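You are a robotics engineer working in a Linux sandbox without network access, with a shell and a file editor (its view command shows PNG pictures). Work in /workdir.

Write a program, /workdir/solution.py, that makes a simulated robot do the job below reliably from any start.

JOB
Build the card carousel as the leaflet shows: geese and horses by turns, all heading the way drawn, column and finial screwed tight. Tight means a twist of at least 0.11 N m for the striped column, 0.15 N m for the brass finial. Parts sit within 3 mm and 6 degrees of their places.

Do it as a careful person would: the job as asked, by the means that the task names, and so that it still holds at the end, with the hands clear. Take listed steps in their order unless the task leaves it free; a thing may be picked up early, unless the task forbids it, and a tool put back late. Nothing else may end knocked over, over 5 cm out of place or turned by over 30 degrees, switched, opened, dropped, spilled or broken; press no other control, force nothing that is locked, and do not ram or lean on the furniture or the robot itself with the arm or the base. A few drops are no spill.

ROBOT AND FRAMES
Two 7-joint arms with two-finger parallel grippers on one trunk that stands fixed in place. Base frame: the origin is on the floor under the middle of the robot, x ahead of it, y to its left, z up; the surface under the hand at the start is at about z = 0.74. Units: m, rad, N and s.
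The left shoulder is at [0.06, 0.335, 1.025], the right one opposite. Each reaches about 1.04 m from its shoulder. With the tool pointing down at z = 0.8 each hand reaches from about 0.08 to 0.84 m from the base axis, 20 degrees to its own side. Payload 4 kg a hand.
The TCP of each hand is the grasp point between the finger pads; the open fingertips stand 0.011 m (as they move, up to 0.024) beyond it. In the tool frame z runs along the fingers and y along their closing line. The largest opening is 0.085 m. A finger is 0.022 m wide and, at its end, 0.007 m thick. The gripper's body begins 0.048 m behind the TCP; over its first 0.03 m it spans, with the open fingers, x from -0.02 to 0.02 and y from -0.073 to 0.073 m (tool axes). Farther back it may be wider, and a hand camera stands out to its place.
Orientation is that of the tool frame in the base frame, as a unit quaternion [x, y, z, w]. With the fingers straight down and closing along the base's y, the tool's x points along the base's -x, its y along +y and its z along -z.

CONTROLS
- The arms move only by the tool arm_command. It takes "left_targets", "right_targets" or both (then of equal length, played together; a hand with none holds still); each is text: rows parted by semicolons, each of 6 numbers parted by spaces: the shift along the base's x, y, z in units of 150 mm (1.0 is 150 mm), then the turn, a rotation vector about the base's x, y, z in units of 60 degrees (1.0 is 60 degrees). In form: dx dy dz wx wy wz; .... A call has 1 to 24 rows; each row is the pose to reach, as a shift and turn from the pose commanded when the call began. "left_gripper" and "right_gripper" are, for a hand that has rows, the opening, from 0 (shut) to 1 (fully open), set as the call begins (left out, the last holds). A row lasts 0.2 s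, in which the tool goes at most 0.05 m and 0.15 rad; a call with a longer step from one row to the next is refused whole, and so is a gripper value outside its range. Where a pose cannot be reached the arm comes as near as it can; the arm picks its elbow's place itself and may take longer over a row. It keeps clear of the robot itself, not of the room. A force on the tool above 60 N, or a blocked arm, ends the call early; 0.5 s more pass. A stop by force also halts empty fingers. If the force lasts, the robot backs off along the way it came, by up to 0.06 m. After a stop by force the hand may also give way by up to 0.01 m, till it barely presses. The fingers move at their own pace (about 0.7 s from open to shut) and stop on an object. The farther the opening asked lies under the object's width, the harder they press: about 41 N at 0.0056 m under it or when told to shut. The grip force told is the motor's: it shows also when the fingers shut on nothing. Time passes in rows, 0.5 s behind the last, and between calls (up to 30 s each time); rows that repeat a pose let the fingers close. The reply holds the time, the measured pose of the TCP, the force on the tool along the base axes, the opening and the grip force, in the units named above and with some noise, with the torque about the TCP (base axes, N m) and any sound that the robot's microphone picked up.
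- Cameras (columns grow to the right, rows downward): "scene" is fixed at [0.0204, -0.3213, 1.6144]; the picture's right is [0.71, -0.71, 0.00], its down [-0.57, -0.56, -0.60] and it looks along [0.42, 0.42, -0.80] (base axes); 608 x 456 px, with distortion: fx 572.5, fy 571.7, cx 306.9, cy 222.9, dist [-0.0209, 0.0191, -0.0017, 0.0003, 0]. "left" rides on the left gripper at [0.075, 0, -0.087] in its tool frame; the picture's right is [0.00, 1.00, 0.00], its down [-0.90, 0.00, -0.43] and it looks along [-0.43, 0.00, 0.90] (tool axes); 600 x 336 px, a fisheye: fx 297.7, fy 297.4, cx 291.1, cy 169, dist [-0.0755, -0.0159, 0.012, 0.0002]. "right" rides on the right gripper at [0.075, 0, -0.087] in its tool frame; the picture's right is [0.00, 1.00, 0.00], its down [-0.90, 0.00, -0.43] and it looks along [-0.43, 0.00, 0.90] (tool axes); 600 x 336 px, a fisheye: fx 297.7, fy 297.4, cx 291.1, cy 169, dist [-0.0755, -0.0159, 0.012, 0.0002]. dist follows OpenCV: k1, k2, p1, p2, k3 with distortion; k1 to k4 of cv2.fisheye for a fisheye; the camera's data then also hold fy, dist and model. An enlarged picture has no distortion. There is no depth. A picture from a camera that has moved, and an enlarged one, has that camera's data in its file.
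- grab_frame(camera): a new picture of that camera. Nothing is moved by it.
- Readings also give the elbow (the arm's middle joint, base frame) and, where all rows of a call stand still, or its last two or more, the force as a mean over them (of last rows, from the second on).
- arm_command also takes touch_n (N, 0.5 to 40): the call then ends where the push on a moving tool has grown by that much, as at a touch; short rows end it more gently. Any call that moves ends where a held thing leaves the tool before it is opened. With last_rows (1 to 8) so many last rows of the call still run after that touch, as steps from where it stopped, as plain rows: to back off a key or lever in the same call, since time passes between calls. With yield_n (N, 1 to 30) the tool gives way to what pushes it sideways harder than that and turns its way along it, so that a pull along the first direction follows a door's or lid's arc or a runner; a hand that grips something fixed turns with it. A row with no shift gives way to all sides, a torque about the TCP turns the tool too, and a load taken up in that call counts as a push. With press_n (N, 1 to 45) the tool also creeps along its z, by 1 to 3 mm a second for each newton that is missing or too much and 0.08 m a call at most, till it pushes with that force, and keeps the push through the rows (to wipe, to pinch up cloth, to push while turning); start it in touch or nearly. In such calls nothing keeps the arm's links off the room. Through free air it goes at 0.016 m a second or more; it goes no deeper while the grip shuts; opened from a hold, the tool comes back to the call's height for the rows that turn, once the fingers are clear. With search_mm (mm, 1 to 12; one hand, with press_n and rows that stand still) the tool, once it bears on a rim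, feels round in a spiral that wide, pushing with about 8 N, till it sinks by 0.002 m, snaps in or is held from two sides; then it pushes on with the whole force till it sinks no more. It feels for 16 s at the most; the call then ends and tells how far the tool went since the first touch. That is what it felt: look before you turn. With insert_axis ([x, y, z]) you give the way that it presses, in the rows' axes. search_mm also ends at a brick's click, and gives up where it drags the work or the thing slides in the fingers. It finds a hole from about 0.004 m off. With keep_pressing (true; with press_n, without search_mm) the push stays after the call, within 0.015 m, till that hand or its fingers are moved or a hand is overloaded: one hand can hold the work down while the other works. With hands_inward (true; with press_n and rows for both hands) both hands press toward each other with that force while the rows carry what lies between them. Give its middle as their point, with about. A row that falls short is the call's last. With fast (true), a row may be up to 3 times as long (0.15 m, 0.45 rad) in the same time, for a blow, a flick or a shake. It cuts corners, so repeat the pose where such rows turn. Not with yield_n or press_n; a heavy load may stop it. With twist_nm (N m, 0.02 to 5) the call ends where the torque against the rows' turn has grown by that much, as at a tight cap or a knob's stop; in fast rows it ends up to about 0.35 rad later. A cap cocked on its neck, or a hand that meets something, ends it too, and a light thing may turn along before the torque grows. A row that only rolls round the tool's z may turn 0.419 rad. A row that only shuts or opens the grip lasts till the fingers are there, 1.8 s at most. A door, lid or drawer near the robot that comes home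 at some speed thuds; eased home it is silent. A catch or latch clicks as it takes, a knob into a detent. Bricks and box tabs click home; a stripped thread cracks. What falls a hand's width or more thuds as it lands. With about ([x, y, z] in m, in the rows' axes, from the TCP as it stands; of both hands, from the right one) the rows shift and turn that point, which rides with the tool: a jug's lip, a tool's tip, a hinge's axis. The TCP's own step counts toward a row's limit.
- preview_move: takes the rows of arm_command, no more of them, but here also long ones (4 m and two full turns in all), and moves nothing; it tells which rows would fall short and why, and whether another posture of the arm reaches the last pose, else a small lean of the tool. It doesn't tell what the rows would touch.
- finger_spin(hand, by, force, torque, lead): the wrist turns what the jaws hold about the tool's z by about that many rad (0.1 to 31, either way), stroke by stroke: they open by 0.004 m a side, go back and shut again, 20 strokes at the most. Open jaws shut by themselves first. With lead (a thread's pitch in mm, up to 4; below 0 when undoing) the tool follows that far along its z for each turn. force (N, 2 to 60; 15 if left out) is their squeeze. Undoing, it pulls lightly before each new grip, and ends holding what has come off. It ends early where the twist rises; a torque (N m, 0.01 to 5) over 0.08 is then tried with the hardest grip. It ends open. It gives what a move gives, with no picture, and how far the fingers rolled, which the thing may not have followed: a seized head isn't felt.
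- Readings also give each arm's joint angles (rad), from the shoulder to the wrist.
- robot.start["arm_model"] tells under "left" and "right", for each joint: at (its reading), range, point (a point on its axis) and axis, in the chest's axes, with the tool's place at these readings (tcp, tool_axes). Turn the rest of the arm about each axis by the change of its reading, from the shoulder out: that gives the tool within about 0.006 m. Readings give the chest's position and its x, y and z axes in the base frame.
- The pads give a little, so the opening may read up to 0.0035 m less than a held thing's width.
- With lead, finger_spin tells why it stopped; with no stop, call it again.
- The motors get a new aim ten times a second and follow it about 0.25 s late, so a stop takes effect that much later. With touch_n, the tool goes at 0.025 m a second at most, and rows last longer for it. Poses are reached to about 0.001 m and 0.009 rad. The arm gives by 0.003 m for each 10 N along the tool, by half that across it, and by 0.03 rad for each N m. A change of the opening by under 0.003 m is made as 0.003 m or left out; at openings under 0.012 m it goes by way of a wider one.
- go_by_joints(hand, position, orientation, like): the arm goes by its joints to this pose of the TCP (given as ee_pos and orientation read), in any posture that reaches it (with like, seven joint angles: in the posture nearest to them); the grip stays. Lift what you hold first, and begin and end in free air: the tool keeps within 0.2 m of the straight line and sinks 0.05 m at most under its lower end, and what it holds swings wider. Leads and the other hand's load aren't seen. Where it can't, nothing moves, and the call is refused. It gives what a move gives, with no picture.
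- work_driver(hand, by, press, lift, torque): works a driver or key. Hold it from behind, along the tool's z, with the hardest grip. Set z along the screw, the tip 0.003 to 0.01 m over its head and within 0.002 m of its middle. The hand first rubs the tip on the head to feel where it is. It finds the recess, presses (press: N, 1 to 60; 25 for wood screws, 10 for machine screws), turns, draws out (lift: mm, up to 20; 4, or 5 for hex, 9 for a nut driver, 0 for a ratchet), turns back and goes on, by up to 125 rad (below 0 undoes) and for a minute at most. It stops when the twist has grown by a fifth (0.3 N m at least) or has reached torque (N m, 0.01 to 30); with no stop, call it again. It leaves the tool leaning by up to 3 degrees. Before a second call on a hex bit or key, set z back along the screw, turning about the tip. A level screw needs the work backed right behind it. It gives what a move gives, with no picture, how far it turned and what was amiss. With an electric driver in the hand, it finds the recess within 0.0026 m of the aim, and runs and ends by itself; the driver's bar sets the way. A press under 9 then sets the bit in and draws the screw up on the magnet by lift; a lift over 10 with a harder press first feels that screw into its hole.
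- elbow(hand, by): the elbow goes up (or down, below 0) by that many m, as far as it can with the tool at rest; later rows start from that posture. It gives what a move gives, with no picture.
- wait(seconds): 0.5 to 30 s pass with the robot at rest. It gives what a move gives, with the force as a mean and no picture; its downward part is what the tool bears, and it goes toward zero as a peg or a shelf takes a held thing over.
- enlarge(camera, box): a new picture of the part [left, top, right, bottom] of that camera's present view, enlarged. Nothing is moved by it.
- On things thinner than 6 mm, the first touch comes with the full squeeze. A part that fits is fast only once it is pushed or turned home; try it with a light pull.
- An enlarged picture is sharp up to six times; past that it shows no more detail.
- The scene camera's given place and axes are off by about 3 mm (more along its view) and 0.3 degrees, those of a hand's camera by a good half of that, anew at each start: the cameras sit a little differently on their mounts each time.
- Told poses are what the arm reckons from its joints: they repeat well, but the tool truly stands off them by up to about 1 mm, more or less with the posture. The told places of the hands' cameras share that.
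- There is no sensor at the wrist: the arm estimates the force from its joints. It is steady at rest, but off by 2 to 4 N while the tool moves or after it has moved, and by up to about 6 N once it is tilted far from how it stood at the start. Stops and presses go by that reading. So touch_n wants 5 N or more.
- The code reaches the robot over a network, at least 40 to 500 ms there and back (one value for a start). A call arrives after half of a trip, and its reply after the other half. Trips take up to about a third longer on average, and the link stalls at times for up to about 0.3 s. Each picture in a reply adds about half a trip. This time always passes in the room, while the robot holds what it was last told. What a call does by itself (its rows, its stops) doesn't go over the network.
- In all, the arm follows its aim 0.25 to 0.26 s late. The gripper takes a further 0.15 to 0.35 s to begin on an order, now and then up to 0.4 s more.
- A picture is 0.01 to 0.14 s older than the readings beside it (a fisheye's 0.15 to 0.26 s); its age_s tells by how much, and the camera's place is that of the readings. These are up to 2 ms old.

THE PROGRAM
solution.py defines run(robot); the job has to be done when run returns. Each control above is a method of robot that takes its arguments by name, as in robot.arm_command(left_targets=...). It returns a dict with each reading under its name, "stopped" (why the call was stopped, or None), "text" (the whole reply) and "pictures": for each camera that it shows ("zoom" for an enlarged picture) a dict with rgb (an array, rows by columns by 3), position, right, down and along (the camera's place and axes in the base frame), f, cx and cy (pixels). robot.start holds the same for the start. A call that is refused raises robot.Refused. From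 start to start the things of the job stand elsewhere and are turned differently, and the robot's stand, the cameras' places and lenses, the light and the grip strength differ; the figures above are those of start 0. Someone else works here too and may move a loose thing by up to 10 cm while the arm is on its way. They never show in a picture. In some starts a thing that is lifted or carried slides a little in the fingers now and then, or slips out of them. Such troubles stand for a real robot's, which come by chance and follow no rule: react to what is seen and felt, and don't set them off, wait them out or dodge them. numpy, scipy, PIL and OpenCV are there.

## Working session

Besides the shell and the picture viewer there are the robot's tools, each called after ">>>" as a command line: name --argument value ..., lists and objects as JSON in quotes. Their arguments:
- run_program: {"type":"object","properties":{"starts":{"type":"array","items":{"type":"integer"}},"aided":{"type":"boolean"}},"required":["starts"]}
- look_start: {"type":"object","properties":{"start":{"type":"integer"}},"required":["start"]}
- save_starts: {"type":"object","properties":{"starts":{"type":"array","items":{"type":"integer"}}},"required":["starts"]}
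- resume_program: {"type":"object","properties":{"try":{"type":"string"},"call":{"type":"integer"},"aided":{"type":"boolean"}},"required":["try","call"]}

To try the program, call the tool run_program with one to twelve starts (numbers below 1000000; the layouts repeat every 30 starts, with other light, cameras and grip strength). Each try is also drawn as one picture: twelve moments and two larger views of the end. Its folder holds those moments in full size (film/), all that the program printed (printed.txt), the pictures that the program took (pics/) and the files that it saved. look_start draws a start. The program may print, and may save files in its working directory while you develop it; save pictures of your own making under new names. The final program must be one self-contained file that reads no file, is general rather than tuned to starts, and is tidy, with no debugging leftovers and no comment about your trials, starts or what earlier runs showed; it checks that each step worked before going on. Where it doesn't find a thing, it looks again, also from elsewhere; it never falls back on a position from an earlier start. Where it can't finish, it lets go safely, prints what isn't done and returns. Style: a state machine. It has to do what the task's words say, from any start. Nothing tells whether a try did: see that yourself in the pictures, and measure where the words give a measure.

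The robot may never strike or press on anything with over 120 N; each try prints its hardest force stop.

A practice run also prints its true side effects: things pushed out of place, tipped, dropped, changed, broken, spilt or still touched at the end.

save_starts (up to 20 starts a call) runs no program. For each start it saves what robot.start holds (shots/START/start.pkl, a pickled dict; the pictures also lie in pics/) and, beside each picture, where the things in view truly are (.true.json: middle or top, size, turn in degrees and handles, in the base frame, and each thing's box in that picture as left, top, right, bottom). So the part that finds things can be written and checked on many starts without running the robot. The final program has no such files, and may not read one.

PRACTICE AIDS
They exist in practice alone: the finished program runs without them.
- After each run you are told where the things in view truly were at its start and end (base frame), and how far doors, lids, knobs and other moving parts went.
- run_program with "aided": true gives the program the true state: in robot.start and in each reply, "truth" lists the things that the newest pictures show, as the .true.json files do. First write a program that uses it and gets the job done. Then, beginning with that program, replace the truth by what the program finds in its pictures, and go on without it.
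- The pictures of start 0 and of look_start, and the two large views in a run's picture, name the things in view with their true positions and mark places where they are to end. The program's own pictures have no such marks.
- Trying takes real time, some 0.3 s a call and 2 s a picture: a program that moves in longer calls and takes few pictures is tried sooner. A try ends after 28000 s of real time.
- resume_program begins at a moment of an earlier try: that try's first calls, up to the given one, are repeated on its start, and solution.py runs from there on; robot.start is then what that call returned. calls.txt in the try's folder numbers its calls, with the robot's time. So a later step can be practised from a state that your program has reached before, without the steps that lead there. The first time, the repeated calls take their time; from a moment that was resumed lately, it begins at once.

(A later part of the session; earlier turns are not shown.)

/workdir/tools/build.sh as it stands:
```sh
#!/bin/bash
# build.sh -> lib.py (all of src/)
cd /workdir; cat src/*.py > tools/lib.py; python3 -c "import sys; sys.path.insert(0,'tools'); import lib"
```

```bash
cd /workdir && cat src/10_vision.py src/30_hand.py
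```

```text
# ---------------------------------------------------------------- pictures

def through_fisheye(local, distortion):
    """Where points in a fisheye camera's axes are seen, in focal lengths from the picture's middle."""
    angle = np.minimum(np.arctan2(np.hypot(local[..., 0], local[..., 1]), local[..., 2]), 1.4)
    bent = angle * np.polyval(np.append(distortion[::-1], 1), angle ** 2)
    return bent[..., None] * unit(local[..., :2] + 1e-9)


class View:
    """A picture of a hand's camera, whole (a fisheye) or enlarged, with the poses of camera and tool."""

    def __init__(self, picture, mount_error):
        self.rgb = picture["rgb"].astype(np.float32)
        axes = np.array([picture["right"], picture["down"], picture["along"]]).T
        self.told = Pose(picture["position"], Rotation.from_matrix(axes).as_matrix())
        self.tool = self.told @ CAMERA.inverse()
        self.f = picture["f"]
        self.middle = np.array([picture["cx"], picture["cy"]])
        self.fisheye = picture["dist"] if picture.get("model") == "fisheye" else None
        self.set_mount(mount_error)

    def set_mount(self, mount_error):
        self.camera = self.told.nudged(mount_error)
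        self.eye = self.camera.p

    def project(self, points):
        local = (np.asarray(points) - self.eye) @ self.camera.R
        if self.fisheye is not None:
            return self.f * through_fisheye(local, self.fisheye) + self.middle
        return self.f * local[..., :2] / np.maximum(local[..., 2:], 1e-3) + self.middle

    def pixels_per_metre(self, point):
        return self.f / max((point - self.eye) @ self.camera.R[:, 2], 1e-3)

    def sample(self, pixels, image=None):
        """The values at these pixels; NaN outside the picture."""
        image = self.rgb if image is None else image
        flat = np.asarray(pixels, np.float32).reshape(-1, 2)
        padded = np.pad(flat, ((0, -len(flat) % 1024), (0, 0))).reshape(-1, 1024, 2)
        values = cv2.remap(image, padded, None, cv2.INTER_LINEAR, borderValue=(np.nan,) * 4)
        return values.reshape((-1,) + image.shape[2:])[:len(flat)].reshape(np.shape(pixels)[:-1] + image.shape[2:])

    def colours(self, points):
        return self.sample(self.project(points))

    def blind(self, points):
        """Takes out of the picture what lies behind the body that these points span."""
        ahead = points[(points - self.eye) @ self.camera.R[:, 2] > 10 * MM]
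        hidden = np.zeros(self.rgb.shape[:2], np.uint8)
        if len(ahead) > 2:
            cv2.fillConvexPoly(hidden, cv2.convexHull(self.project(ahead).astype(np.int32)), 1)
        self.rgb[hidden > 0] = np.nan


# ---------------------------------------------------------------- outlines
# An outline is an array (n, 2, 3): points on the edges of a part, each with its edge's direction.
# A shape is a function that gives a part's outline as an eye sees it, both in the part's frame.

def arc(centre, radius, count, start=0.0, end=2 * np.pi):
    angle = start + (np.arange(count) + 0.5) * (end - start) / count
    outward = np.stack([np.cos(angle), np.sin(angle), 0 * angle], 1)
    return np.stack([np.asarray(centre) + radius * outward, np.cross(EZ, outward)], 1)


def circle(z, radius, count):
    return arc(z * EZ, radius, count)


def line(a, b, count):
    a, b = np.asarray(a, float), np.asarray(b, float)
    share = (np.arange(count)[:, None] + 0.5) / count
    return np.stack([a + share * (b - a), np.tile(unit(b - a), (count, 1))], 1)


def polygon(corners, spacing):
    """The edges from corner to corner."""
    return np.concatenate([line(a, b, max(1, int(np.linalg.norm(b - a) / spacing)))
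                           for a, b in zip(corners[:-1], corners[1:])])


def flanks(eye, radius, low, high, count, narrowing=0.0):
    """The two sides of a cylinder or cone about z, as seen from the eye; none if it is seen end on."""
    off_axis, at_eye = np.hypot(eye[0], eye[1]), radius - narrowing * (eye[2] - low) / (high - low)
    if off_axis < abs(at_eye) + 0.1 * abs(eye[2] - high):
        return np.zeros((0, 2, 3))
    sides = [heading(bearing(eye) + sign * np.arccos(at_eye / off_axis)) for sign in (-1, 1)]
    return np.concatenate([line(radius * side + low * EZ, (radius - narrowing) * side + high * EZ, count)
                           for side in sides])


def facing_arc(eye, z, radius, count, far=False, half_span=75 * DEG):
    """The part of a circle about z that is nearest to the eye, or farthest from it."""
    middle = bearing(eye) + (np.pi if far else 0.0)
    return arc(z * EZ, radius, count, middle - half_span, middle + half_span)


def steepness(eye, z):
    """The tangent of the angle at which the eye looks down on the point of the axis at this height."""
    return (eye[2] - z) / max(np.hypot(eye[0], eye[1]), MM)


def rim(eye, z, radius, count, side=1):
    """The upper or lower rim of a cylinder about z: all of it if its face is well seen, else its near side."""
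    return circle(z, radius, 2 * count) if side * steepness(eye, z) > 0.3 else facing_arc(eye, z, radius, count)


def placed(outline, pose):
    return np.stack([pose.point(outline[:, 0]), outline[:, 1] @ pose.R.T], 1)


def moved(shape, pose):
    back = pose.inverse()
    return lambda eye: placed(shape(back.point(eye)), pose)


def raised(shape, z):
    return moved(shape, Pose(z * EZ))


def joined(*shapes):
    return lambda eye: np.concatenate([shape(eye) for shape in shapes])


def seen_outline(shape, pose, view):
    return moved(shape, pose)(view.eye)


def leeway(x=0.0, y=0.0, z=0.0, about=(0, 0, 0)):
    """How far a pose may be off: three shifts in millimetres and three turns in degrees."""
    return np.append(millimetres(x, y, z), np.array(about) * DEG)


def image_normals(view, points, directions):
    """Where edges are in the picture, and the directions along them and across them."""
    pixels = view.project(points)
    along = unit(view.project(points + 1e-4 * directions) - pixels + 1e-12)
    return pixels, along, along[..., ::-1] * [1, -1]


class Edges:
    """For each point of an outline, the picture's edge that lies across it within reach (pixels)."""

    def __init__(self, view, outline, reach):
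        pixels, along, self.normals = image_normals(view, outline[:, 0], outline[:, 1])
        steps = np.arange(-reach - 2.5, reach + 2.51, 0.5)
        grid = (pixels[:, None, None] + steps[:, None, None] * self.normals[:, None, None]
                + np.array([-1.5, 0, 1.5])[:, None] * along[:, None, None])
        profile = np.sqrt(view.sample(grid).mean(2) + 8)
        slope = np.linalg.norm(gaussian_filter1d(profile, 2, axis=1, order=1), axis=2)[:, 4:-4]
        steps = steps[4:-4]
        self.in_view = np.isfinite(slope).all(1)
        slope = np.nan_to_num(slope)
        peak = (slope[:, 1:-1] >= slope[:, :-2]) & (slope[:, 1:-1] > slope[:, 2:])
        merit = peak * np.minimum(slope[:, 1:-1], 0.5) * (1 - 0.5 * (steps[1:-1] / reach) ** 2)
        best, rows = merit.argmax(1) + 1, np.arange(len(pixels))
        before, top, after = (slope[rows, best + k] for k in (-1, 0, 1))
        offset = steps[best] + 0.25 * (before - after) / np.minimum(before - 2 * top + after, -1e-9)
        self.found = self.in_view & peak.any(1) & (top > 0.05)
        self.pixels = pixels + np.where(self.found, offset, 0)[:, None] * self.normals

    def misfit(self, view, outline):
        return ((view.project(outline[:, 0]) - self.pixels) * self.normals).sum(1)[self.found]


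def softened(misfits):
    """Misfits for a sum of squares in which those far above 1 count for little."""
    return np.sign(misfits) * np.sqrt(np.log1p(misfits ** 2))


def fit(views, shape, pose, freedom, frame):
    """Fits a part's outline to the edges close by.

    freedom holds how far the pose may be off, as three shifts and three turns in the frame's axes
    and about its origin. Several views may each be a little off, as the arm's told poses are.
    Returns the pose and the share of the outline that has an edge on it.
    """
    free = np.flatnonzero(freedom)
    in_frame, slack = frame.inverse() @ pose, 0.15 * MM * (len(views) > 1)

    def posed(values):
        six = np.zeros(6)
        six[free] = values[:len(free)] * freedom[free]
        return frame.nudged(six) @ in_frame

    def as_seen(values):
        pose, slips = posed(values), slack * values[len(free):].reshape(-1, 2)
        return [pose.shifted(view.camera.R[:, :2] @ slip) for view, slip in zip(views, slips)]

    def misfits(values):
        return np.concatenate([edge.misfit(view, placed(outline, pose))
                               for view, outline, edge, pose in zip(views, outlines, edges, as_seen(values))])

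    values, scale = np.zeros(len(free) + 2 * len(views)), np.mean([view.pixels_per_metre(pose.p) for view in views])
    for reach in (1.5 * MM, 0.7 * MM, 0.4 * MM):
        span, poses = max(2.0, np.ceil(reach * scale)), as_seen(values)
        outlines = [shape(pose.inverse().point(view.eye)) for view, pose in zip(views, poses)]
        edges = [Edges(view, placed(outline, pose), span) for view, outline, pose in zip(views, outlines, poses)]
        noise = max(0.5, 0.2 * span)
        values = least_squares(lambda x: np.append(softened(misfits(x) / noise), x), values, max_nfev=25).x
    on_edge = np.abs(misfits(values)) < max(0.9, 0.2 * MM * scale)
    return posed(values), on_edge.sum() / sum(max(e.in_view.sum(), 0.6 * len(e.in_view)) for e in edges)


class Slopes:
    """A picture's changes of colour, blurred over a length at some point."""

    def __init__(self, view, point, length):
        self.view = view
        blur = max(1.0, length * view.pixels_per_metre(point))
        smooth = cv2.GaussianBlur(np.sqrt(np.nan_to_num(view.rgb) + 8), (0, 0), blur)
        hidden = cv2.dilate(np.isnan(view.rgb[..., :1]).astype(np.uint8), np.ones((2 * int(blur) + 1,) * 2))
        smooth[hidden > 0] = np.nan
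        self.across, self.down = (cv2.Sobel(smooth, cv2.CV_32F, dx, 1 - dx) * blur / 8 for dx in (1, 0))

    def along(self, outline, poses):
        """How well the outline lies on edges at each of the stacked poses, from 0 to 1."""
        points, directions = (outline[:, k] @ poses.R.transpose(0, 2, 1) for k in (0, 1))
        pixels, _, normals = image_normals(self.view, poses.p[:, None] + points, directions)
        slope = (self.view.sample(pixels, self.across) * normals[..., :1]
                 + self.view.sample(pixels, self.down) * normals[..., 1:])
        strength = np.nan_to_num(np.sqrt(dot(slope, slope)), nan=0.05)
        return (strength / (strength + 0.3)).mean(1)


def find(views, shape, guess, spans, frame=None, blank=None):
    """Finds a part by its outline; returns its pose and the share of the outline that has an edge on it.

    spans holds how far the guess may be off, as three shifts and three turns in the axes of the frame
    (or of the guess) and about its origin. blank is a further outline, on which no edges should lie.
    A swarm of poses is sifted on ever sharper pictures, and the best of them is fitted.
    """
    frame, spans = frame or guess, np.asarray(spans, float)
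    in_frame, random = frame.inverse() @ guess, np.random.default_rng(0)
    size = np.linalg.norm(in_frame.point(shape(guess.inverse().point(views[0].eye))[:, 0]), axis=1).max()
    sweeps = spans * np.repeat([1, 0.6 * size], 3)
    free = np.flatnonzero(spans)
    count = 30 * int(np.clip(np.prod(sweeps[free] / (2.5 * MM)), 10 * len(free), 150))
    coarse = min((np.prod(2 * sweeps[free]) / count) ** (1 / len(free)), 4 * MM)
    swarm, best = random.uniform(-1, 1, (count, 6)), guess
    for step in np.geomspace(coarse, min(coarse, 0.4 * MM), 2 * len(free)):
        poses = Pose(frame.point(swarm[:, :3] * spans[:3]), frame.R @ turns(swarm[:, 3:] * spans[3:])) @ in_frame
        scores = np.zeros(count)
        for view in views:
            slopes, eye = Slopes(view, frame.p, step / 2), best.inverse().point(view.eye)
            scores += slopes.along(shape(eye)[::1 + (step > MM)], poses)
            scores -= 0.4 * slopes.along(blank(eye), poses) if blank else 0
        fittest = np.argsort(-scores)[:count // 30]
        best, swarm = poses[fittest[0]], np.tile(swarm[fittest], (30, 1))
        steps = random.normal(size=(count, 6)) * step / np.maximum(sweeps, step)
        steps[:len(fittest)] = 0
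        swarm = np.clip(swarm + steps * random.uniform(0, 1.5, (count, 1)), -1, 1)
        leaps = np.arange(2 * count // 3, count)
        swarm[leaps, random.choice(free, len(leaps))] = random.uniform(-1, 1, len(leaps))
    return fit(views, shape, best, np.minimum(spans / 2, np.repeat([3 * MM, 3 * DEG], 3)), best @ in_frame.inverse())


def grid(step, *spans):
    """Shifts on a grid that reaches to either side along each of the spanning vectors."""
    shifts = np.zeros((1, 3))
    for span in spans:
        count = round(np.linalg.norm(span) / step)
        shifts = (shifts[:, None] + np.arange(-count, count + 1)[:, None] * step * unit(span)).reshape(-1, 3)
    return shifts


# ---------------------------------------------------------------- the hands

def finger_surfaces(opening):
    """Points on each of the two fingers, in the tool's axes."""
    heights = np.arange(0, 50, 7) * MM
    thickness = np.interp(heights, millimetres(0, 15, 22, 45), millimetres(7, 8, 15, 28))
    half_width = np.interp(heights, millimetres(25, 60), millimetres(11, 20))
    finger = np.array([(x * half, opening / 2 + y, fingertip_reach(opening) - height)
                       for height, thick, half in zip(heights, thickness, half_width)
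                       for x in np.linspace(-1, 1, 5) for y in (0, thick)])
    return finger, finger * [1, -1, 1]


def hand_solids(opening):
    """A gripper behind its fingers, its camera and its wrist, in the tool's axes."""
    links = [Prism(z, z, half=(15 * MM, shut + (73 * MM - shut) * opening / FULL_OPENING))
             for z, shut in millimetres((-37, 40), (-48, 50), (-62, 62), (-78, 62))]
    boxes = [Prism(low, high, half=half, x=x) for low, high, x, *half in millimetres(
        (-78, -37, 0, 20, 38), (-120, -80, -43, 13, 18), (-126, -80, 68, 32, 16), (-180, -140, 58, 25, 46))]
    return links + boxes + [Prism(-240 * MM, -78 * MM, 39 * MM), Prism(-360 * MM, -240 * MM, 60 * MM)]


@lru_cache(maxsize=64)
def hand_surface(opening):
    behind = [solid.surface(np.clip(-solid.high / 8, 8 * MM, 25 * MM)) for solid in hand_solids(opening)]
    return np.concatenate([*finger_surfaces(opening), *behind])


def lean_and_spin(pose):
    """A tool's axes as its yaw with the fingers down, and the level rotation vector that then leans it."""
    leaning = turn_onto(-EZ, pose.R[:, 2])
    return turn_vector(leaning), bearing(leaning.T @ pose.R[:, 1]) - np.pi / 2


def way_out(tool):
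    """The steepest direction in which open fingers leave a thing without brushing it, scaled to a rise of 1."""
    closing = tool.R[:, 1]
    return (EZ - closing[2] * closing) / (1 - closing[2] ** 2)


def thinned(way, step, angle):
    """Of stacked poses close together, those after the first that lie about a step or an angle apart."""
    strides = np.maximum(np.linalg.norm(np.diff(way.p, axis=0), axis=1) / step, turn_between(way[1:], way[:-1]) / angle)
    covered = np.cumsum(strides)
    marks = np.linspace(0, covered[-1], int(covered[-1]) + 2)[1:-1]
    return [way[k + 1] for k in np.searchsorted(covered, marks)] + [way[-1]]


class Link:
    """The robot and its newest readings."""

    def __init__(self, robot):
        self.robot = robot
        self.readings = robot.start

    def call(self, control, **arguments):
        try:
            reply = getattr(self.robot, control)(**arguments)
        except self.robot.Refused as refusal:
            raise Trouble(f"{control} was refused: {refusal}") from None
        if "t" in reply:
            self.readings = reply
        return reply


class Hand:
    """One arm, its gripper and its camera."""

    def __init__(self, link, side):
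        self.link, self.side = link, side
        self.sense = 1 if side == "left" else -1
        self.lens = link.robot.start["pictures"][side]
        self.mount_error = np.zeros(6)
        self.astray = False  # whether it has fallen short of its commanded pose
        self.rest = Pose([0.38, 0.56 * self.sense, 1.05], tool_axes(170 * DEG * self.sense))

    def reading(self, name):
        return np.array(self.link.readings[f"{self.side}_{name}"])

    @property
    def pose(self):
        return Pose(self.reading("ee_pos"), Rotation.from_quat(self.reading("orientation")).as_matrix())

    @property
    def width(self):
        return float(self.reading("width"))

    @property
    def joints(self):
        return self.reading("joint angles")

    def posture(self, pose):
        """With the elbow up: the arm's stretch, and the wrist's swivel, bend and roll at this pose."""
        z = pose.R[..., 2]
        span = pose.p - WRIST_TO_TCP * z - SHOULDER[self.side]
        stretch, side = np.linalg.norm(span, axis=-1), unit(np.cross(EZ, span))
        cosine = np.clip((UPPER_ARM ** 2 + stretch ** 2 - FOREARM ** 2) / (2 * UPPER_ARM * stretch), -1, 1)[..., None]
        forearm = unit(span - UPPER_ARM * (cosine * unit(span) + np.sqrt(1 - cosine ** 2) * np.cross(unit(span), side)))
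        hinge = unit(np.cross(forearm, z))
        return (stretch, angle_about(forearm, side, hinge), np.arccos(dot(forearm, z)),
                angle_about(z, hinge, -pose.R[..., 1]))

    def strain(self, pose):
        """How awkward a pose is for the arm; up to 1 it is likely to be reached."""
        stretch, swivel, bend, roll = self.posture(pose)
        return np.max(np.abs([(stretch - 0.5) / 0.22, swivel / 2.0, (bend - 1.1) / 0.85, roll / 3.3]), axis=0)

    def effort(self, pose, limit=1.0):
        """The cost of a pose in a plan; it grows with the strain, and as the wrist nears the trunk."""
        strain, wrist = self.strain(pose), pose.p - WRIST_TO_TCP * pose.R[..., 2]
        off_trunk = np.hypot(np.maximum(wrist[..., 0], 0), np.maximum(self.sense * wrist[..., 1] + 0.05, 0))
        return np.where(strain > limit, np.inf, strain ** 4 + 15 * np.maximum(0.3 - off_trunk, 0))

    def way(self, start, goal, bow=np.zeros(3), straighten=0.0):
        """Stacked poses from the start to the goal, turning the way round that the wrist allows.

        Midway they lie off the straight line by the bow, and lose that share of their lean.
        """
        share = np.linspace(0, 1, 400)[:, None]
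        bulge = np.sin(np.pi * share)
        (lean, spin), (last_lean, last_spin) = lean_and_spin(start), lean_and_spin(goal)
        leans = turns((lean + share * (last_lean - lean)) * (1 - straighten * bulge))
        for swing in sorted(wrap(last_spin - spin) + 2 * np.pi * np.array([-1, 0, 1]), key=abs)[:2]:
            way = Pose(start.p + share * (goal.p - start.p) + bulge * bow,
                       leans @ turns((spin + share * swing) * EZ) @ tool_axes(0))
            rolls = np.unwrap(np.append(self.sense * self.joints[6], self.posture(way)[3]))
            if abs(swing) < 5 * DEG or abs(rolls[-1]) < np.pi + (0.3 if abs(swing) < 20 * DEG else 0):
                break
        return way

    def rows(self, poses):
        """The shifts and turns that lead from the present pose through these, also beyond half a turn."""
        here, turned, rows = self.pose, np.zeros(3), []
        for pose in poses:
            short = turn_vector(pose.R @ here.R.T)
            turned = min(short, short - 2 * np.pi * unit(short + 1e-12), key=lambda v: np.linalg.norm(v - turned))
            rows.append(np.append(pose.p - here.p, turned))
        return rows

    def targets(self, rows):
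        units = np.repeat([0.15, 60 * DEG], 3)
        return {f"{self.side}_targets": ";".join(" ".join(f"{v:.6f}" for v in row / units) for row in rows)}

    def can_follow(self, way, *onward):
        """Asks the robot whether the arm gets to this way, along it, and from there to the onward poses."""
        poses = [way[0]] + thinned(way, 0.06, 0.25)
        kept = np.unique(np.linspace(0, len(poses) - 1, 24 - len(onward)).round().astype(int))
        reply = self.link.call("preview_move", **self.targets(self.rows([poses[k] for k in kept] + list(onward))))
        return "fall short" not in reply["text"]

    def send(self, rows, **options):
        """Rows of shifts and turns from the pose last commanded; returns why they were stopped, if they were."""
        reply = self.link.call("arm_command", **self.targets(rows), **options)
        self.astray = self.astray or "out of reach" in reply["text"]
        return reply["stopped"]

    def follow(self, way, step=0.04):
        poses = thinned(way, step, 0.12) + [way[-1]]
        for k in range(0, len(poses), 24):
            stopped = self.send(self.rows(poses[k:k + 24]))
            if stopped or self.astray:
                raise Trouble(f"the {self.side} arm did not get through: {stopped or 'out of reach'}")

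    def move(self, goal):
        self.follow(self.way(self.pose, goal))

    def settle(self):
        """Brings the commanded pose back to where the arm is, after it fell short."""
        if self.astray:
            self.astray = False
            self.swing(self.pose, self.joints)

    def swing(self, goal, like):
        """Goes by the joints, in the posture nearest to these angles; returns whether the robot took the order."""
        try:
            self.link.call("go_by_joints", hand=self.side, position=goal.p.tolist(), like=like.tolist(),
                           orientation=Rotation.from_matrix(goal.R).as_quat().tolist())
        except Trouble:
            return False
        return True

    def shift(self, by, step=0.02, **options):
        """A straight move from the pose last commanded; returns why it was stopped, if it was."""
        count = int(np.linalg.norm(by) / step) + 1
        for rows in np.array_split(np.tile(np.append(by / count, np.zeros(3)), (count, 1)), -(-count // 24)):
            stopped = self.send(np.cumsum(rows, axis=0), **options)
            if stopped:
                return stopped
        return None

    def roll(self, angle, step, **options):
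        """Turns the tool about the upright; returns why it was stopped, if it was."""
        angles = np.linspace(0, angle, int(abs(angle) / step) + 2)
        return self.send([np.append(np.zeros(5), a) for a in (*angles, angle)], **options)

    def grip(self, opening):
        self.send([np.zeros(6)], **{f"{self.side}_gripper": float(np.clip(opening / FULL_OPENING, 0, 1))})

    def holds(self, grip):
        return max(grip.width - 4 * MM, 1.5 * MM) < self.width < grip.width + 3 * MM

    def glance(self):
        """A whole picture."""
        return View(self.link.call("grab_frame", camera=self.side)["pictures"][self.side], self.mount_error)

    def look(self, point, radius):
        """An enlarged picture of what lies within the radius about the point, without the fingers."""
        local = (self.pose @ CAMERA).inverse().point(point)
        middle = self.lens["f"] * through_fisheye(local, self.lens["dist"]) + [self.lens["cx"], self.lens["cy"]]
        size = np.array(self.lens["rgb"].shape[1::-1])
        widest = (0.9 * self.lens["f"] - abs(middle[0] - self.lens["cx"])) / np.sqrt(2)
        half = max(min(self.lens["f"] * np.arctan(radius / np.linalg.norm(local)), size.min() / 2, widest), 45)
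        middle = np.clip(middle, half, size - half)
        box = [int(round(v)) for v in (*(middle - half), *(middle + half))]
        view = View(self.link.call("enlarge", camera=self.side, box=box)["pictures"]["zoom"], self.mount_error)
        for finger in finger_surfaces(self.width):
            view.blind(view.tool.point(finger))
        return view

    def calibrate(self, views, shape, poses, height):
        """Finds how the camera truly sits on its mount, from views of a round part that stands at this height.

        poses are that part's poses as fitted in each view; returns its true pose.
        """
        edges = [Edges(v, seen_outline(shape, p, v), 3) for v, p in zip(views, poses)]
        start = Pose(at_height(np.mean([p.p for p in poses], 0), height))
        spread = np.array([2 * MM] * 3 + [0.12 * DEG] * 3 + [10 * MM, 10 * MM, 0.1 * MM, 0.03 * DEG, 0.03 * DEG, 0])

        def misfits(values):
            pose = start.nudged(values[6:] * spread[6:])
            for view in views:
                view.set_mount(values[:6] * spread[:6])
            return np.concatenate([e.misfit(v, seen_outline(shape, pose, v)) for v, e in zip(views, edges)])

        values = least_squares(lambda x: np.append(np.arctan(misfits(x) / 3), x), np.zeros(12)).x
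        if np.percentile(np.abs(misfits(values)), 85) > 2.5:
            raise Trouble(f"the {self.side} camera's views of the base do not agree")
        self.mount_error = values[:6] * spread[:6]
        return start.nudged(values[6:] * spread[6:])
```

```bash
cd /workdir && cat tools/sol.sh && cat tools/devhook.py && cat tools/exp_jolt.py | head -70 && cat tools/ed.py
```

```text
#!/bin/bash
# sol.sh ["RUN/state.pkl ..."] [stop expr] [statement on job j]  -> dev stub (the state is chosen by the start's number)
cd /workdir; bash tools/build.sh
cat > solution.py <<F
import sys,os; sys.path.insert(0,'/workdir/tools')
import devhook
from lib import *
def run(robot):
    devhook.G['stop']=lambda j: ${2:-sum(j.troubles.values())>0}
    start=os.getcwd().split('_start')[-1]
    states=['/workdir/runs/'+s for s in "$1".split() if '_start%s/'%start in s]
    j=devhook.make(robot,states[0] if states else None)
    ${3:-pass}
    j.run()
F
# development wrapper: logs, overlays, resume.
import sys,os,pickle,time,glob,io
sys.path.insert(0,'/workdir/tools')
import lib
from lib import *
np.set_printoptions(precision=1,suppress=True,linewidth=200)
KINDS={k.name:k for k in [BASE]+STEPS}
G=dict(n=0,calls=0,job=None,truth={},t0=time.time(),pics=True,stop=None,previews=0,after=None)
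def log(*a):
    with open('log.txt','a') as f: print('[%d %.0fs]'%(G['calls'],time.time()-G['t0']),*a,file=f)
class P(pickle.Pickler):
    def persistent_id(s,o):
        if isinstance(o,Kind): return ('kind',o.name)
        if G['job'] is not None and o is G['job'].link.robot: return ('robot',0)
class U(pickle.Unpickler):
    def persistent_load(s,i): return KINDS[i[1]] if i[0]=='kind' else s.robot
def load(path,robot=None):
    u=U(open(path,'rb')); u.robot=robot; return u.load()
def dump(o,path): P(open(path,'wb')).dump(o)
def draw(v,shape,pose):
    im=np.nan_to_num(getattr(v,'raw',v.rgb)).astype(float); im[np.isnan(v.rgb[...,0])]*=[.6,.6,1.5]
    im=(255*(im.clip(0,255)/255)**.75).astype(np.uint8)[...,::-1].copy()
    for u in v.project(seen_outline(shape,pose,v)[:,0]): cv2.circle(im,tuple(int(x) for x in np.round(u*8).clip(-1e5,1e5)),9,(255,0,255),-1,cv2.LINE_AA,3)
    return im
def freeze(view):
    v=View.__new__(View); v.__dict__.update(view.__dict__); v.nan=np.packbits(np.isnan(v.rgb[...,0])); v.rgb=None; v.raw=cv2.imencode('.png',v.raw)[1]; return v
def truth_of(kind,near):
    T=[t for t in G.get('last',[]) if t['name'].split()[-1]==kind.name]
    return min(T,key=lambda t:np.linalg.norm(np.array(t['centre'])-near)) if T else None
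def tstr(kind,pose):
    m=pose.point(kind.middle); t=truth_of(kind,m)
    return '' if not t else 'TRUE d%s tilt %s yaw %s (est lean %.1f yaw %.0f)'%(((np.array(t['centre'])-m)*1000).round(),t['tilt'],t['yaw'],pose.lean/DEG,pose.yaw/DEG)
def cur():
    j=G['job']; return j.part.kind if j.part else (j.room.to_do()+[FLAG])[0]
def install():
    call0,view0,find0=Link.call,View.__init__,lib.find
    def vinit(s,*a): view0(s,*a); s.raw=s.rgb.astype(np.uint8)
    def find(views,shape,guess,spans,frame=None,blank=None):
        p,s=find0(views,shape,guess,spans,frame,blank); G['n']+=1; who=sys._getframe(1).f_code.co_name; f=guess
        kind=cur(); name='f%03d_%s_%s'%(G['n'],kind.name,who)
        log('  ',name,'sup %.2f'%s,'p',p.p*1000,'loc',(p.p-f.p)@f.R*1000,'rot',turn_vector(f.R.T@p.R)/DEG,tstr(kind,p) if shape is kind.shape or shape is kind.foot else '')
        if G['pics']:
            cv2.imwrite(name+'.jpg',np.hstack([draw(v,shape,p) for v in views]),[1,88])
            if who!='fit_freely': pickle.dump(([freeze(v) for v in views],f,p,spans,frame,G.get('last')),open(name+'.pkl','wb'))
        return p,s
    def call(s,control,**a):
        if control!='preview_move': G['calls']+=1
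        else: G['previews']+=1
        r=call0(s,control,**a); j=G['job']
        if control=='preview_move':
            if 'fall short' in r['text']: log('      preview',sys._getframe(2).f_code.co_name,[l[:150] for l in r['text'].split('\n') if 'fall short' in l])
            return r
        if r.get('pictures'): G['last']=r.get('truth') or []
        for t in r.get('truth') or []: G['truth'].setdefault(t['name'],[]).append((G['calls'],t))
        side='left' if 'left_targets' in a else 'right' if 'right_targets' in a else a.get('hand')
        opts={k:v for k,v in a.items() if 'targets' not in k and k not in('position','orientation','like')}
        extra=[l for l in r['text'].split('\n') if l and not l.startswith(('t:','left_','right_','chest','left joints','right joints','stopped'))] if side else []
        if side and (opts or r['stopped'] or extra):
            log('     ',side[0],opts,'p',np.array(r[side+'_ee_pos'])*1000,'F',np.array(r[side+'_ft_force']),'Tz %.2f'%r[side+'_ft_torque'][2],'w %.1f g %.0f'%(r[side+'_width']*1000,r[side+'_grasp_force']),(r['stopped'] or '')[:90],[e[:140] for e in extra] or '',[(t['name'][-6:],t['yaw']) for t in r.get('truth') or [] if t['name'][-4:] in('nial','base','lumn')] if j.state is State.SCREW else '')
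        if side and j.state is State.SCREW and r.get('truth'):
            with open('screw.txt','a') as f: print(G['calls'],list(opts)[:1],np.array(r[side+'_ee_pos'])*1000,np.array(r[side+'_ft_force']),'lean %.1f'%(np.pi-j.hands[side=='right'].pose.lean)if 0 else '',[(t['name'][-4:],[round(c*1000) for c in t['centre']],t['yaw'],t['tilt']) for t in r['truth'] if t['name'][-4:] in('base','lumn') or (t['name'][-4:]=='nial' and cur().name=='finial')],[t['tilt'] for t in r['truth'] if t['name'][-4:] in('oose','orse')],file=f)
        if side and (r[side+'_joint angles'][5]<.15 or control=='go_by_joints'): log('      JOINTS',side,control,np.round(r[side+'_joint angles'],2).tolist())
        if control=='grab_frame' and j.room.load and j.room.load.hand.side==a['camera']:
            ld=j.room.load; v=View(r['pictures'][a['camera']],ld.hand.mount_error)
            log('      glance foot',(ld.pose(v.tool).p*1000).round(2).tolist())
        if G['after']: G['after'](j,control,a,r)
        return r
    lib.find,Link.call,View.__init__=find,call,vinit
    for st in State:
        if st is State.DONE: continue
        def wrapped(s,f=getattr(Job,st.name.lower()),st=st):
            if s.state is not st: return f(s)
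            log('==',st.name,cur().name,s.step,'t=%.0f'%s.link.readings['t'],'previews',G['previews'])
            if st in (State.FIND,State.FINISH) and s.step and G['truth']:
                T=[t for L in G['truth'].values() for c,t in L if c>G['calls']-8]; T={(t['name'],round(bearing(np.array(t['centre'])-s.room.carousel.p)*3/np.pi+.01)*(t['name'][9:12]!='dec')):t for t in T}
                log('   truth',[(t['name'][9:12],round(t['centre'][2]*1000),t['tilt']) for t in T.values() if t['name'][9:12] in('goo','hor','dec') and level_distance(t['centre'],s.room.carousel.p)<.07])
            if G['stop'] and G['stop'](s): return State.DONE
            views=s.eyes.views; s.eyes.views=[] if s.calibrated else views; rd=s.link.readings; s.link.readings=None
            G['dump']=(G['calls'],G['previews'])
            dump(s,'state_%04d.pkl'%(G['calls']+G['previews'])); s.eyes.views=views; s.link.readings=rd
            try: return f(s)
            except Trouble as t: log('!! TROUBLE',t); raise
        setattr(Job,st.name.lower(),wrapped)
    rv=Eyes.read_views
    def read_views(s,*a):
        j=G['job']
        if G['pics']: pickle.dump([(h.side,v.raw,{k:x for k,x in v.__dict__.items() if k not in('rgb','raw')}) for h,v in s.views],open('views%d.pkl'%s.surveys,'wb'))
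        if sum(j.troubles.values()):
            T={(t['name'],tuple(t['centre'])):t for L in G['truth'].values() for c,t in L if c>G['calls']-26}; pickle.dump(list(T.values()),open('truth%d.pkl'%s.surveys,'wb'))
            log('   TRUTH',[(t['centre'],t['yaw'],t['tilt']) for t in T.values() if t['name'].endswith(cur().name)])
        rv(s,*a); log('   mat',s.room.mat.p*1000,round(s.room.mat.yaw/DEG),'leaflet',s.room.leaflet.p*1000,round(s.room.leaflet.yaw/DEG),'; '.join('%s %s'%(p.kind.name,(p.middle*1000).round() if p.pose else None) for p in s.room.parts if not p.mounted or p.kind is BASE))
    Eyes.read_views=read_views
    tr=Planner.transfer
    def transfer(s,part,places):
        r=tr(s,part,places)
        if r: t=part.pose@r[2].tool; log('   plan %.2f w%.0f o%.0f'%(r[0],r[2].width*1000,r[2].opening*1000),r[1].side,'z',t.R[:,2].round(2).tolist(),'x',t.R[:,0].round(2).tolist())
        return r
    Planner.transfer=transfer
install()
def make(robot,state=None):
    G.update(n=0,calls=0,previews=0,truth={},t0=time.time())
    if state:
        job=load(state,robot); job.link.readings=robot.start; G['calls']=int(state[-8:-4])
    else: job=Job(robot)
    G['job']=job
    if 't' not in robot.start or 'left_ee_pos' not in robot.start: job.link.call('wait',seconds=0.5)
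    return job
def run(robot,state=None): make(robot,state).run()
def inject(plans):
    "opens the fingers once, at a random moment of carrying, in the given steps"
    start=int(os.getcwd().split('_start')[-1]); rnd=np.random.default_rng(start); todo={k:rnd.integers(0,4) for k in plans.get(start,[])}; send0=Hand.send
    def send(s,rows,**o):
        j=G['job']; load=j.room.load_of(s)
        if load and not o and len(rows)>2 and j.state in(State.MOUNT,State.RELAY) and j.step in todo and sys._getframe(1).f_code.co_name=='follow':
            todo[j.step]-=1
            if todo[j.step]<0:
                del todo[j.step]; k=int(rnd.integers(1,len(rows))); send0(s,rows[:k]); log('DROP',load.part.kind.name,load.pose().p*1000)
                more=[np.append(r[:3]-rows[k-1][:3],np.zeros(3)) for r in rows[k:k+3]]
                send0(s,more,**{s.side+'_gripper':load.grip.opening/FULL_OPENING}); s.shift(.02*way_out(s.pose)); s.grip(0)
                return 'the held thing left the tool (injected)'
        return send0(s,rows,**o)
    Hand.send=send
import devhook,os,json
from lib import *
def install(j):
    screw0=Job.screw
    def screw(s):
        if s.part.kind is not FINIAL: return screw0(s)
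        try: experiment(s)
        except Trouble as t: print('exp',t)
        return State.DONE
    Job.screw=screw
def experiment(j):
    rnd=np.random.default_rng(int(os.getcwd().split('_start')[-1]))
    part=j.part; _,hand,_,grip=j.planner.turning([part],-STROKE-2*SNUG)
    j.reach_for(hand,part,grip); start=part.pose@grip.tool
    def note(cycle,variant,what,off):
        r=j.link.readings; T=r.get('truth') or []
        get=lambda n:[t for t in T if t['name'].endswith(n)]
        rec=dict(c=cycle,v=variant,w=what,off=(off*1000).round(2).tolist(),p=(hand.pose.p*1000).round(1).tolist(),yaw=round(hand.pose.yaw/DEG),F=r[hand.side+'_ft_force'],wd=round(hand.width*1000,1),
                 st=(r['stopped'] or '')[:60],heard=[l for l in r['text'].split('\n') if l.startswith('heard')],
                 **{n:[(t['centre'],t['yaw'],t['tilt']) for t in get(n)] for n in('base','deck','finial','goose','horse','canopy')})
        with open('jolt.jsonl','a') as f: print(json.dumps(rec),file=f)
    def offset(): return rnd.choice([0,1,2,2.5])*MM*heading(rnd.uniform(0,2*np.pi))
    def goto(pose): hand.move(pose)
    A=40*DEG; start=start.turned(-60*DEG*EZ,start.p)
    hand.roll(-60*DEG,0.4); goto(start); note(-1,'','begin',0*EZ)
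    for c in range(54):
        v=('regrip','held','spin')[c%3]; off=offset(); n=lambda w:note(c,v,w,off)
        if v=='held':
            hand.grip(0); n('close0'); hand.roll(20*DEG,0.16); hand.shift(3*MM*EZ,1.3*MM); n('lift')
            hand.shift(off*0.6-7*MM*EZ,1.3*MM,touch_n=8); n('lower'); hand.roll(-A,0.06,press_n=4); n('ENGAGE'); hand.grip(grip.opening); n('open')
        elif v=='regrip':
            goto(start.shifted(off)); hand.grip(0); n('close'); hand.roll(-A,0.16,press_n=4); n('ENGAGE'); hand.grip(grip.opening); n('open')
        else:
            goto(start.shifted(off)); j.link.call('finger_spin',hand=hand.side,by=float(A),force=3,lead=1.5); n('ENGAGE'); hand.grip(grip.opening); n('open')
        goto(start.turned(-A*EZ,start.p)); hand.grip(0); n('close1'); hand.roll(A+25*DEG,0.16); n('undo'); hand.shift(3*MM*EZ,1.3*MM); n('lift')
        hand.shift(-7*MM*EZ,1.3*MM,touch_n=8); n('lower'); hand.grip(grip.opening); n('open1'); goto(start)
    start=part.pose@grip.tool; hand.roll(60*DEG,0.4); goto(start)
    hand.grip(0); hand.roll(-STROKE,0.16,press_n=4); hand.grip(grip.opening); hand.roll(STROKE,0.4); note(99,'mid','in',0*EZ)
    for c in range(100,116):
        off=offset(); n=lambda w:note(c,'mid',w,off)
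        goto(start.shifted(off)); hand.grip(0); n('close'); hand.roll(-STROKE,0.16,press_n=4); n('down'); hand.grip(grip.opening); n('open')
        hand.grip(0); n('close1'); hand.roll(STROKE,0.16,press_n=4); n('up'); hand.grip(grip.opening); n('open1')
import glob
def sub(p,*pairs):
    p=glob.glob('/workdir/src/'+p+'*')[0] if '/' not in p else p
    s=open(p).read()
    for a,b in zip(pairs[::2],pairs[1::2]):
        assert s.count(a)==1,(p,s.count(a),a); s=s.replace(a,b)
    open(p,'w').write(s)
```

```bash
cd /workdir && cat tools/off.py tools/offjob.py | head -80; ls runs | tail -30 | tr '\n' ' '; nproc; grep "== \|TROUBLE" runs/069_start147/log.txt | tail -32 | cut -c1-150
```

```text
# offline helpers without hooks
import sys,glob,pickle,time,os; sys.path.insert(0,'/workdir/tools'); os.chdir('/workdir')
import lib
from lib import *
np.set_printoptions(precision=1,suppress=True,linewidth=200)
KINDS={k.name:k for k in [BASE]+STEPS}
def thaw(v):
    v.raw=cv2.imdecode(v.raw,1); v.rgb=v.raw.astype(np.float32)
    v.rgb[np.unpackbits(v.nan)[:v.rgb[...,0].size].reshape(v.rgb.shape[:2])>0]=np.nan; return v
def unpack(path):
    v,f,p=pickle.load(open(path,'rb'))[:3]; return ([thaw(x) for x in v] if isinstance(v,list) else thaw(v)),f,p
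def overlay(v,shape,*poses):
    im=np.nan_to_num(getattr(v,'raw',v.rgb)).astype(float); im[np.isnan(v.rgb[...,0])]*=[.6,.6,1.5]
    im=(255*(im.clip(0,255)/255)**.75).astype(np.uint8)[...,::-1].copy()
    for pose,c in zip(poses,[(255,0,255),(0,255,255),(255,255,0)]):
        for u in v.project(seen_outline(shape,pose,v)[:,0]): cv2.circle(im,tuple(int(x) for x in np.round(u*8).clip(-1e5,1e5)),10,c,-1,cv2.LINE_AA,3)
    return im
def sheet(ims,cols,size,path='/workdir/out/a.png'):
    ims=[cv2.resize(i,(size,size*i.shape[0]//i.shape[1]),interpolation=cv2.INTER_AREA) for i in ims]; ims+=[np.zeros_like(ims[0])]*(-len(ims)%cols)
    cv2.imwrite(path,np.vstack([np.hstack(ims[k:k+cols]) for k in range(0,len(ims),cols)]))
# loads a saved state for offline planning (previews stubbed)
import sys,os; sys.path.insert(0,'/workdir/tools'); os.chdir('/workdir')
from dry import *
KINDS={k.name:k for k in [BASE]+STEPS}
np.set_printoptions(precision=1,suppress=True,linewidth=200)
class U(pickle.Unpickler):
    def persistent_load(s,i): return KINDS[i[1]] if i[0]=='kind' else Robot(0)
def job_of(path):
    j=U(open('runs/'+path,'rb')).load(); j.link.readings=Robot(0).start
    for h in j.hands: put(h,h.rest)
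    return j
062_start95 063_start13 063_start95 064_start95 065_start130 065_start131 065_start132 065_start133 065_start137 065_start138 066_start139 066_start140 066_start141 066_start142 066_start143 066_start144 067_start144 068_start132 069_start125 069_start129 069_start145 069_start146 069_start147 069_start174 070_start150 070_start151 070_start152 070_start153 070_start154 070_start156 2
[970 3167s] == TURN_DECK goose 8 t=2956 previews 564
[978 3210s] == FIND goose 8 t=2978 previews 566
[983 3225s] == PICK goose 8 t=2994 previews 571
[992 3245s] == MOUNT goose 8 t=3016 previews 574
[1008 3286s] == CHECK goose 8 t=3042 previews 578
[1013 3299s] == FIND canopy 9 t=3052 previews 582
[1018 3311s] == PICK canopy 9 t=3068 previews 587
[1025 3322s] == MOUNT canopy 9 t=3081 previews 590
[1041 3367s] == CHECK canopy 9 t=3114 previews 594
[1047 3378s] == FIND finial 10 t=3128 previews 598
[1053 3391s] == PICK finial 10 t=3144 previews 602
[1059 3403s] == MOUNT finial 10 t=3158 previews 605
[1064 3417s] !! TROUBLE the left arm did not get through: the held thing left the tool (injected)
[1064 3417s] == RECOVER finial 10 t=3168 previews 608
[1066 3419s] == SURVEY finial 10 t=3171 previews 608
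[1086 3452s] == FIND finial 10 t=3213 previews 625
[1094 3492s] == PICK finial 10 t=3248 previews 633
[1102 3516s] == RELAY finial 10 t=3275 previews 639
[1114 3539s] == FIND finial 10 t=3293 previews 641
[1118 3546s] == PICK finial 10 t=3302 previews 645
[1127 3566s] == RELAY finial 10 t=3327 previews 649
[1139 3592s] == FIND finial 10 t=3348 previews 651
[1144 3601s] == PICK finial 10 t=3359 previews 655
[1153 3621s] == MOUNT finial 10 t=3386 previews 659
[1168 3655s] == SCREW finial 10 t=3410 previews 663
[1221 3951s] == CHECK finial 10 t=3546 previews 665
[1227 3963s] == FIND flag 11 t=3560 previews 669
[1232 3977s] == PICK flag 11 t=3575 previews 674
[1241 4007s] == MOUNT flag 11 t=3600 previews 678
[1255 4029s] == CHECK flag 11 t=3620 previews 682
[1262 4046s] == LOOK_OVER flag 12 t=3641 previews 686
[1278 4107s] == FINISH horse 11 t=3680 previews 700
```

```bash
cd /workdir && awk '$1>1168 && $1<1190' runs/069_start147/screw.txt | cut -c1-230; ls runs/069_start147/state_* | tail -12 | xargs -n1 basename | tr '\n' ' '; grep -n "in_its_seat\|missing_fig" runs/069_start147/log.txt | tail -14 | cut -c1-170; sed -n '/== MOUNT finial 10 t=3386/,/== SCREW/p' runs/069_start147/log.txt | cut -c1-200
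```

```text
1169 [] [508.2  14.9 998.5] [-1.3  0.3 -0.1]  [('base', [509, 16, 780], -113.0, 0), ('lumn', [509, 16, 865], -60.0, 0), ('nial', [509, 16, 937], -130.0, 0)] [4, 0, 0, 0, 0, 0]
1171 [] [508.9  16.  979.6] [-0.6  0.9 -0.1]  [('base', [509, 16, 780], -113.0, 0), ('lumn', [509, 16, 865], -60.0, 0), ('nial', [509, 16, 937], -130.0, 0)] [4, 0, 0, 0, 0, 0]
1172 ['touch_n'] [508.9  17.1 949. ] [-0.2  0.3  2.4]  [('base', [509, 16, 780], -113.0, 0), ('lumn', [509, 16, 865], -60.0, 0), ('nial', [509, 16, 937], -130.0, 0)] [4, 0, 0, 0, 0, 0]
1173 ['left_gripper'] [509.1  17.1 949.2] [0.4 0.1 2.5]  [('base', [509, 16, 780], -113.0, 0), ('lumn', [509, 16, 865], -60.0, 0), ('nial', [509, 16, 937], -130.0, 0)] [4, 0, 0, 0, 0, 0]
1174 ['press_n'] [507.8  14.6 948.4] [-0.4 -1.4  4.6]  [('base', [508, 16, 780], -113.0, 0), ('lumn', [508, 16, 865], -60.0, 0), ('nial', [508, 16, 937], 41.0, 0)] [1, 4, 1, 20, 1, 0]
1175 ['left_gripper'] [507.7  14.6 948.4] [0.  0.4 0.9]  [('base', [508, 16, 780], -113.0, 0), ('lumn', [508, 16, 865], -60.0, 0), ('nial', [508, 16, 937], 41.0, 0)] [1, 4, 1, 20, 1, 0]
1176 [] [508.3  16.4 946.5] [0.  0.8 1.1]  [('base', [508, 16, 780], -113.0, 0), ('lumn', [508, 16, 865], -60.0, 0), ('nial', [508, 16, 937], 41.0, 0)] [0, 4, 0, 20, 1, 0]
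1177 [] [509.4  16.5 949.6] [-0.1  0.4 -0.4]  [('base', [508, 16, 780], -113.0, 0), ('lumn', [508, 16, 865], -60.0, 0), ('nial', [508, 16, 937], 41.0, 0)] [0, 4, 0, 20, 1, 0]
1178 ['left_gripper'] [509.   16.5 949.7] [-2.5  0.4 -0.6]  [('base', [509, 16, 781], -113.0, 0), ('lumn', [509, 16, 866], -60.0, 0), ('nial', [509, 16, 937], 41.0, 0)] [0, 4, 0, 20, 0, 0]
1179 ['press_n'] [508.2  15.4 949. ] [-1.2 -1.2  4. ]  [('base', [509, 16, 781], -113.0, 0), ('lumn', [509, 16, 866], -60.0, 0), ('nial', [509, 16, 936], -146.0, 0)] [0, 4, 0, 20, 0, 0]
1180 ['left_gripper'] [508.1  15.2 948.9] [0.4 0.3 0.8]  [('base', [509, 16, 780], -113.0, 0), ('lumn', [509, 16, 865], -60.0, 0), ('nial', [509, 16, 936], -146.0, 0)] [0, 4, 0, 20, 0, 0]
1181 [] [508.8  16.4 946.5] [0.8 1.1 0.1]  [('base', [509, 16, 780], -113.0, 0), ('lumn', [509, 16, 865], -60.0, 0), ('nial', [509, 16, 936], -146.0, 0)] [0, 4, 0, 20, 0, 0]
1182 [] [508.7  16.3 949.2] [-0.3  0.5  0.1]  [('base', [509, 16, 780], -113.0, 0), ('lumn', [509, 16, 865], -60.0, 0), ('nial', [509, 16, 936], -146.0, 0)] [0, 4, 0, 20, 0, 0]
1183 ['left_gripper'] [508.7  16.3 949.1] [-0.4  0.6  0.1]  [('base', [509, 16, 780], -113.0, 0), ('lumn', [509, 16, 865], -60.0, 0), ('nial', [509, 16, 936], -146.0, 0)] [0, 4, 0, 20, 0, 0]
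1184 ['press_n'] [508.6  15.9 948.6] [-0.7 -0.3  2.5]  [('base', [509, 16, 780], -113.0, 0), ('lumn', [509, 16, 865], -60.0, 0), ('nial', [509, 16, 935], 26.0, 0)] [0, 4, 0, 21, 0, 0]
1185 ['left_gripper'] [508.9  17.1 946.4] [-0.6  1.1  0.6]  [('base', [509, 16, 780], -113.0, 0), ('lumn', [509, 16, 865], -60.0, 0), ('nial', [509, 16, 935], 26.0, 0)] [0, 4, 0, 21, 0, 0]
1186 [] [508.9  16.7 946.3] [-0.3  0.2  0.7]  [('base', [509, 16, 780], -113.0, 0), ('lumn', [509, 16, 865], -60.0, 0), ('nial', [509, 16, 935], 26.0, 0)] [0, 4, 0, 21, 0, 0]
1187 [] [508.9  16.8 949.7] [ 0.8 -0.1 -0.2]  [('base', [509, 16, 780], -113.0, 0), ('lumn', [509, 16, 865], -60.0, 0), ('nial', [509, 16, 935], 26.0, 0)] [0, 4, 0, 21, 0, 0]
1188 ['left_gripper'] [508.9  16.8 949.4] [-0.9  0.4  0.9]  [('base', [509, 16, 780], -113.0, 0), ('lumn', [509, 16, 865], -60.0, 0), ('nial', [509, 16, 935], 26.0, 0)] [0, 4, 0, 21, 0, 0]
1189 ['press_n'] [508.5  15.7 948.8] [0.  0.8 4. ]  [('base', [509, 16, 780], -113.0, 0), ('lumn', [509, 16, 865], -60.0, 0), ('nial', [509, 16, 935], -162.0, 0)] [0, 4, 0, 22, 0, 0]
state_1776.pkl state_1790.pkl state_1799.pkl state_1812.pkl state_1831.pkl state_1886.pkl state_1896.pkl state_1906.pkl state_1919.pkl state_1937.pkl state_1948.pkl state_1978.pkl 1050:[1278 4103s]    f495_flag_in_its_seat sup 0.08 p [532.7  61.2 773.4] loc [1.4 1.3 0. ] rot [ 6.4  0.  -0. ] 
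1051:[1278 4103s]    f496_flag_in_its_seat sup 0.84 p [534.7  61.7 773.4] loc [-0.1 -0.2 -0. ] rot [-0.1 -0.   0. ] 
1052:[1278 4104s]    f497_flag_in_its_seat sup 0.08 p [483.1 -27.9 773.4] loc [-0.1  0.8 -0. ] rot [ 3.5 -0.  -0. ] 
1053:[1278 4104s]    f498_flag_in_its_seat sup 0.23 p [482.  -29.8 773.3] loc [-0.1 -1.4 -0.1] rot [ 4.8 -0.  -0. ] 
1054:[1278 4104s]    f499_flag_in_its_seat sup 0.21 p [483.4 -29.6 773.4] loc [ 0.9 -0.6  0. ] rot [ 5.7  0.  -0. ] 
1055:[1278 4105s]    f500_flag_in_its_seat sup 0.03 p [483.6 -28.5 773.4] loc [0.5 0.5 0. ] rot [-6.  0.  0.] 
1056:[1278 4105s]    f501_flag_in_its_seat sup 0.03 p [483.7 -28.4 773.4] loc [0.6 0.6 0. ] rot [-5.9  0.  -0. ] 
1057:[1278 4105s]    f502_flag_in_its_seat sup 0.00 p [482.6 -29.6 773.4] loc [ 0.3 -1.   0. ] rot [-5.8  0.   0. ] 
1058:[1278 4105s]    f503_flag_in_its_seat sup 0.06 p [560.5  16.8 773.4] loc [0.2 0.2 0. ] rot [-0.3  0.  -0. ] 
1059:[1278 4106s]    f504_flag_in_its_seat sup 0.50 p [560.1  16.  773.4] loc [-0.6  0.6 -0. ] rot [-0.3  0.   0. ] 
1060:[1278 4106s]    f505_flag_in_its_seat sup 0.12 p [482.9  60.5 773.4] loc [0.3 1.  0. ] rot [ 4.  0. -0.] 
1061:[1278 4106s]    f506_flag_in_its_seat sup 0.00 p [481.9  62.1 773.4] loc [ 0.3 -1.   0. ] rot [-5.8 -0.  -0. ] 
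1062:[1278 4107s]    f507_flag_in_its_seat sup 0.00 p [481.9  62.1 773.4] loc [ 0.3 -1.   0. ] rot [-5.8 -0.  -0. ] 
1063:[1278 4107s]    f508_flag_in_its_seat sup 0.83 p [482.7  61.8 773.4] loc [-0.3 -0.3 -0. ] rot [-0. -0. -0.] 
[1153 3621s] == MOUNT finial 10 t=3386 previews 659
[1156 3629s]    f467_finial_locate_carousel sup 0.97 p [508.6  15.7 872. ] loc [0.2 2.  0. ] rot [0. 0. 0.] 
[1157 3630s]    f468_finial_measure_mouth sup 0.91 p [508.2  15.2 930.5] loc [ 0.6 -0.1  0. ] rot [0. 0. 0.] 
[1159 3634s]    f469_finial_measure_load sup 0.98 p [507.6  15.3 955.8] loc [ 0.  -0.   0.1] rot [0.1 0.3 0. ] TRUE d[ 0. -0.  2.] tilt 0 yaw -130.0 (est lean 0.4 yaw -120)
[1160 3635s]       glance foot [507.48, 15.28, 956.03]
[1161 3637s]       l {'touch_n': 9} p [507.3  14.9 963.9] F [-0.5  0.4  0.6] Tz 0.06 w 24.0 g 39   
[1162 3637s]       glance foot [508.06, 14.98, 938.14]
[1163 3639s]       l {'touch_n': 9} p [507.6  15.3 959.1] F [-0.1  2.   0.9] Tz -0.25 w 24.0 g 39   
[1164 3640s]       glance foot [508.39, 15.27, 933.12]
[1165 3645s]       l {'touch_n': 6} p [507.5  14.9 953.7] F [-1.4 -0.3 -0.6] Tz -0.03 w 24.0 g 39 stopped in row 9 (left hand): the force on the tool changed by as much as was asked; the c  
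[1166 3650s]       l {'touch_n': 8} p [507.4  15.5 948.6] F [0.  1.3 4.1] Tz -0.02 w 24.0 g 39   
[1167 3653s]       l {'left_gripper': 0.4235294117647059} p [507.5  15.4 946.3] F [-0.9  0.4  0.9] Tz -0.03 w 36.0 g 0   
[1168 3655s] == SCREW finial 10 t=3410 previews 663
```

```bash
cd /workdir && grep -H "flag_fit_best" runs/0[4-7]*/log.txt | grep "est lean [5-9][0-9]\.\|est lean 1[0-9][0-9]" | awk '{print $1,$3,$5}' | sed 's/runs\///; s/\/log.txt:\[[0-9]*//' | awk '$3>0.55' | tr '\n' ';' | cut -c1-2500
```

```text
069_start129 f183_flag_fit_best 0.73;069_start129 f185_flag_fit_best 0.80;069_start129 f187_flag_fit_best 0.76;069_start129 f189_flag_fit_best 0.76;069_start129 f191_flag_fit_best 0.76;069_start129 f193_flag_fit_best 0.72;069_start129 f220_flag_fit_best 0.88;069_start129 f223_flag_fit_best 0.92;069_start129 f225_flag_fit_best 0.90;
```

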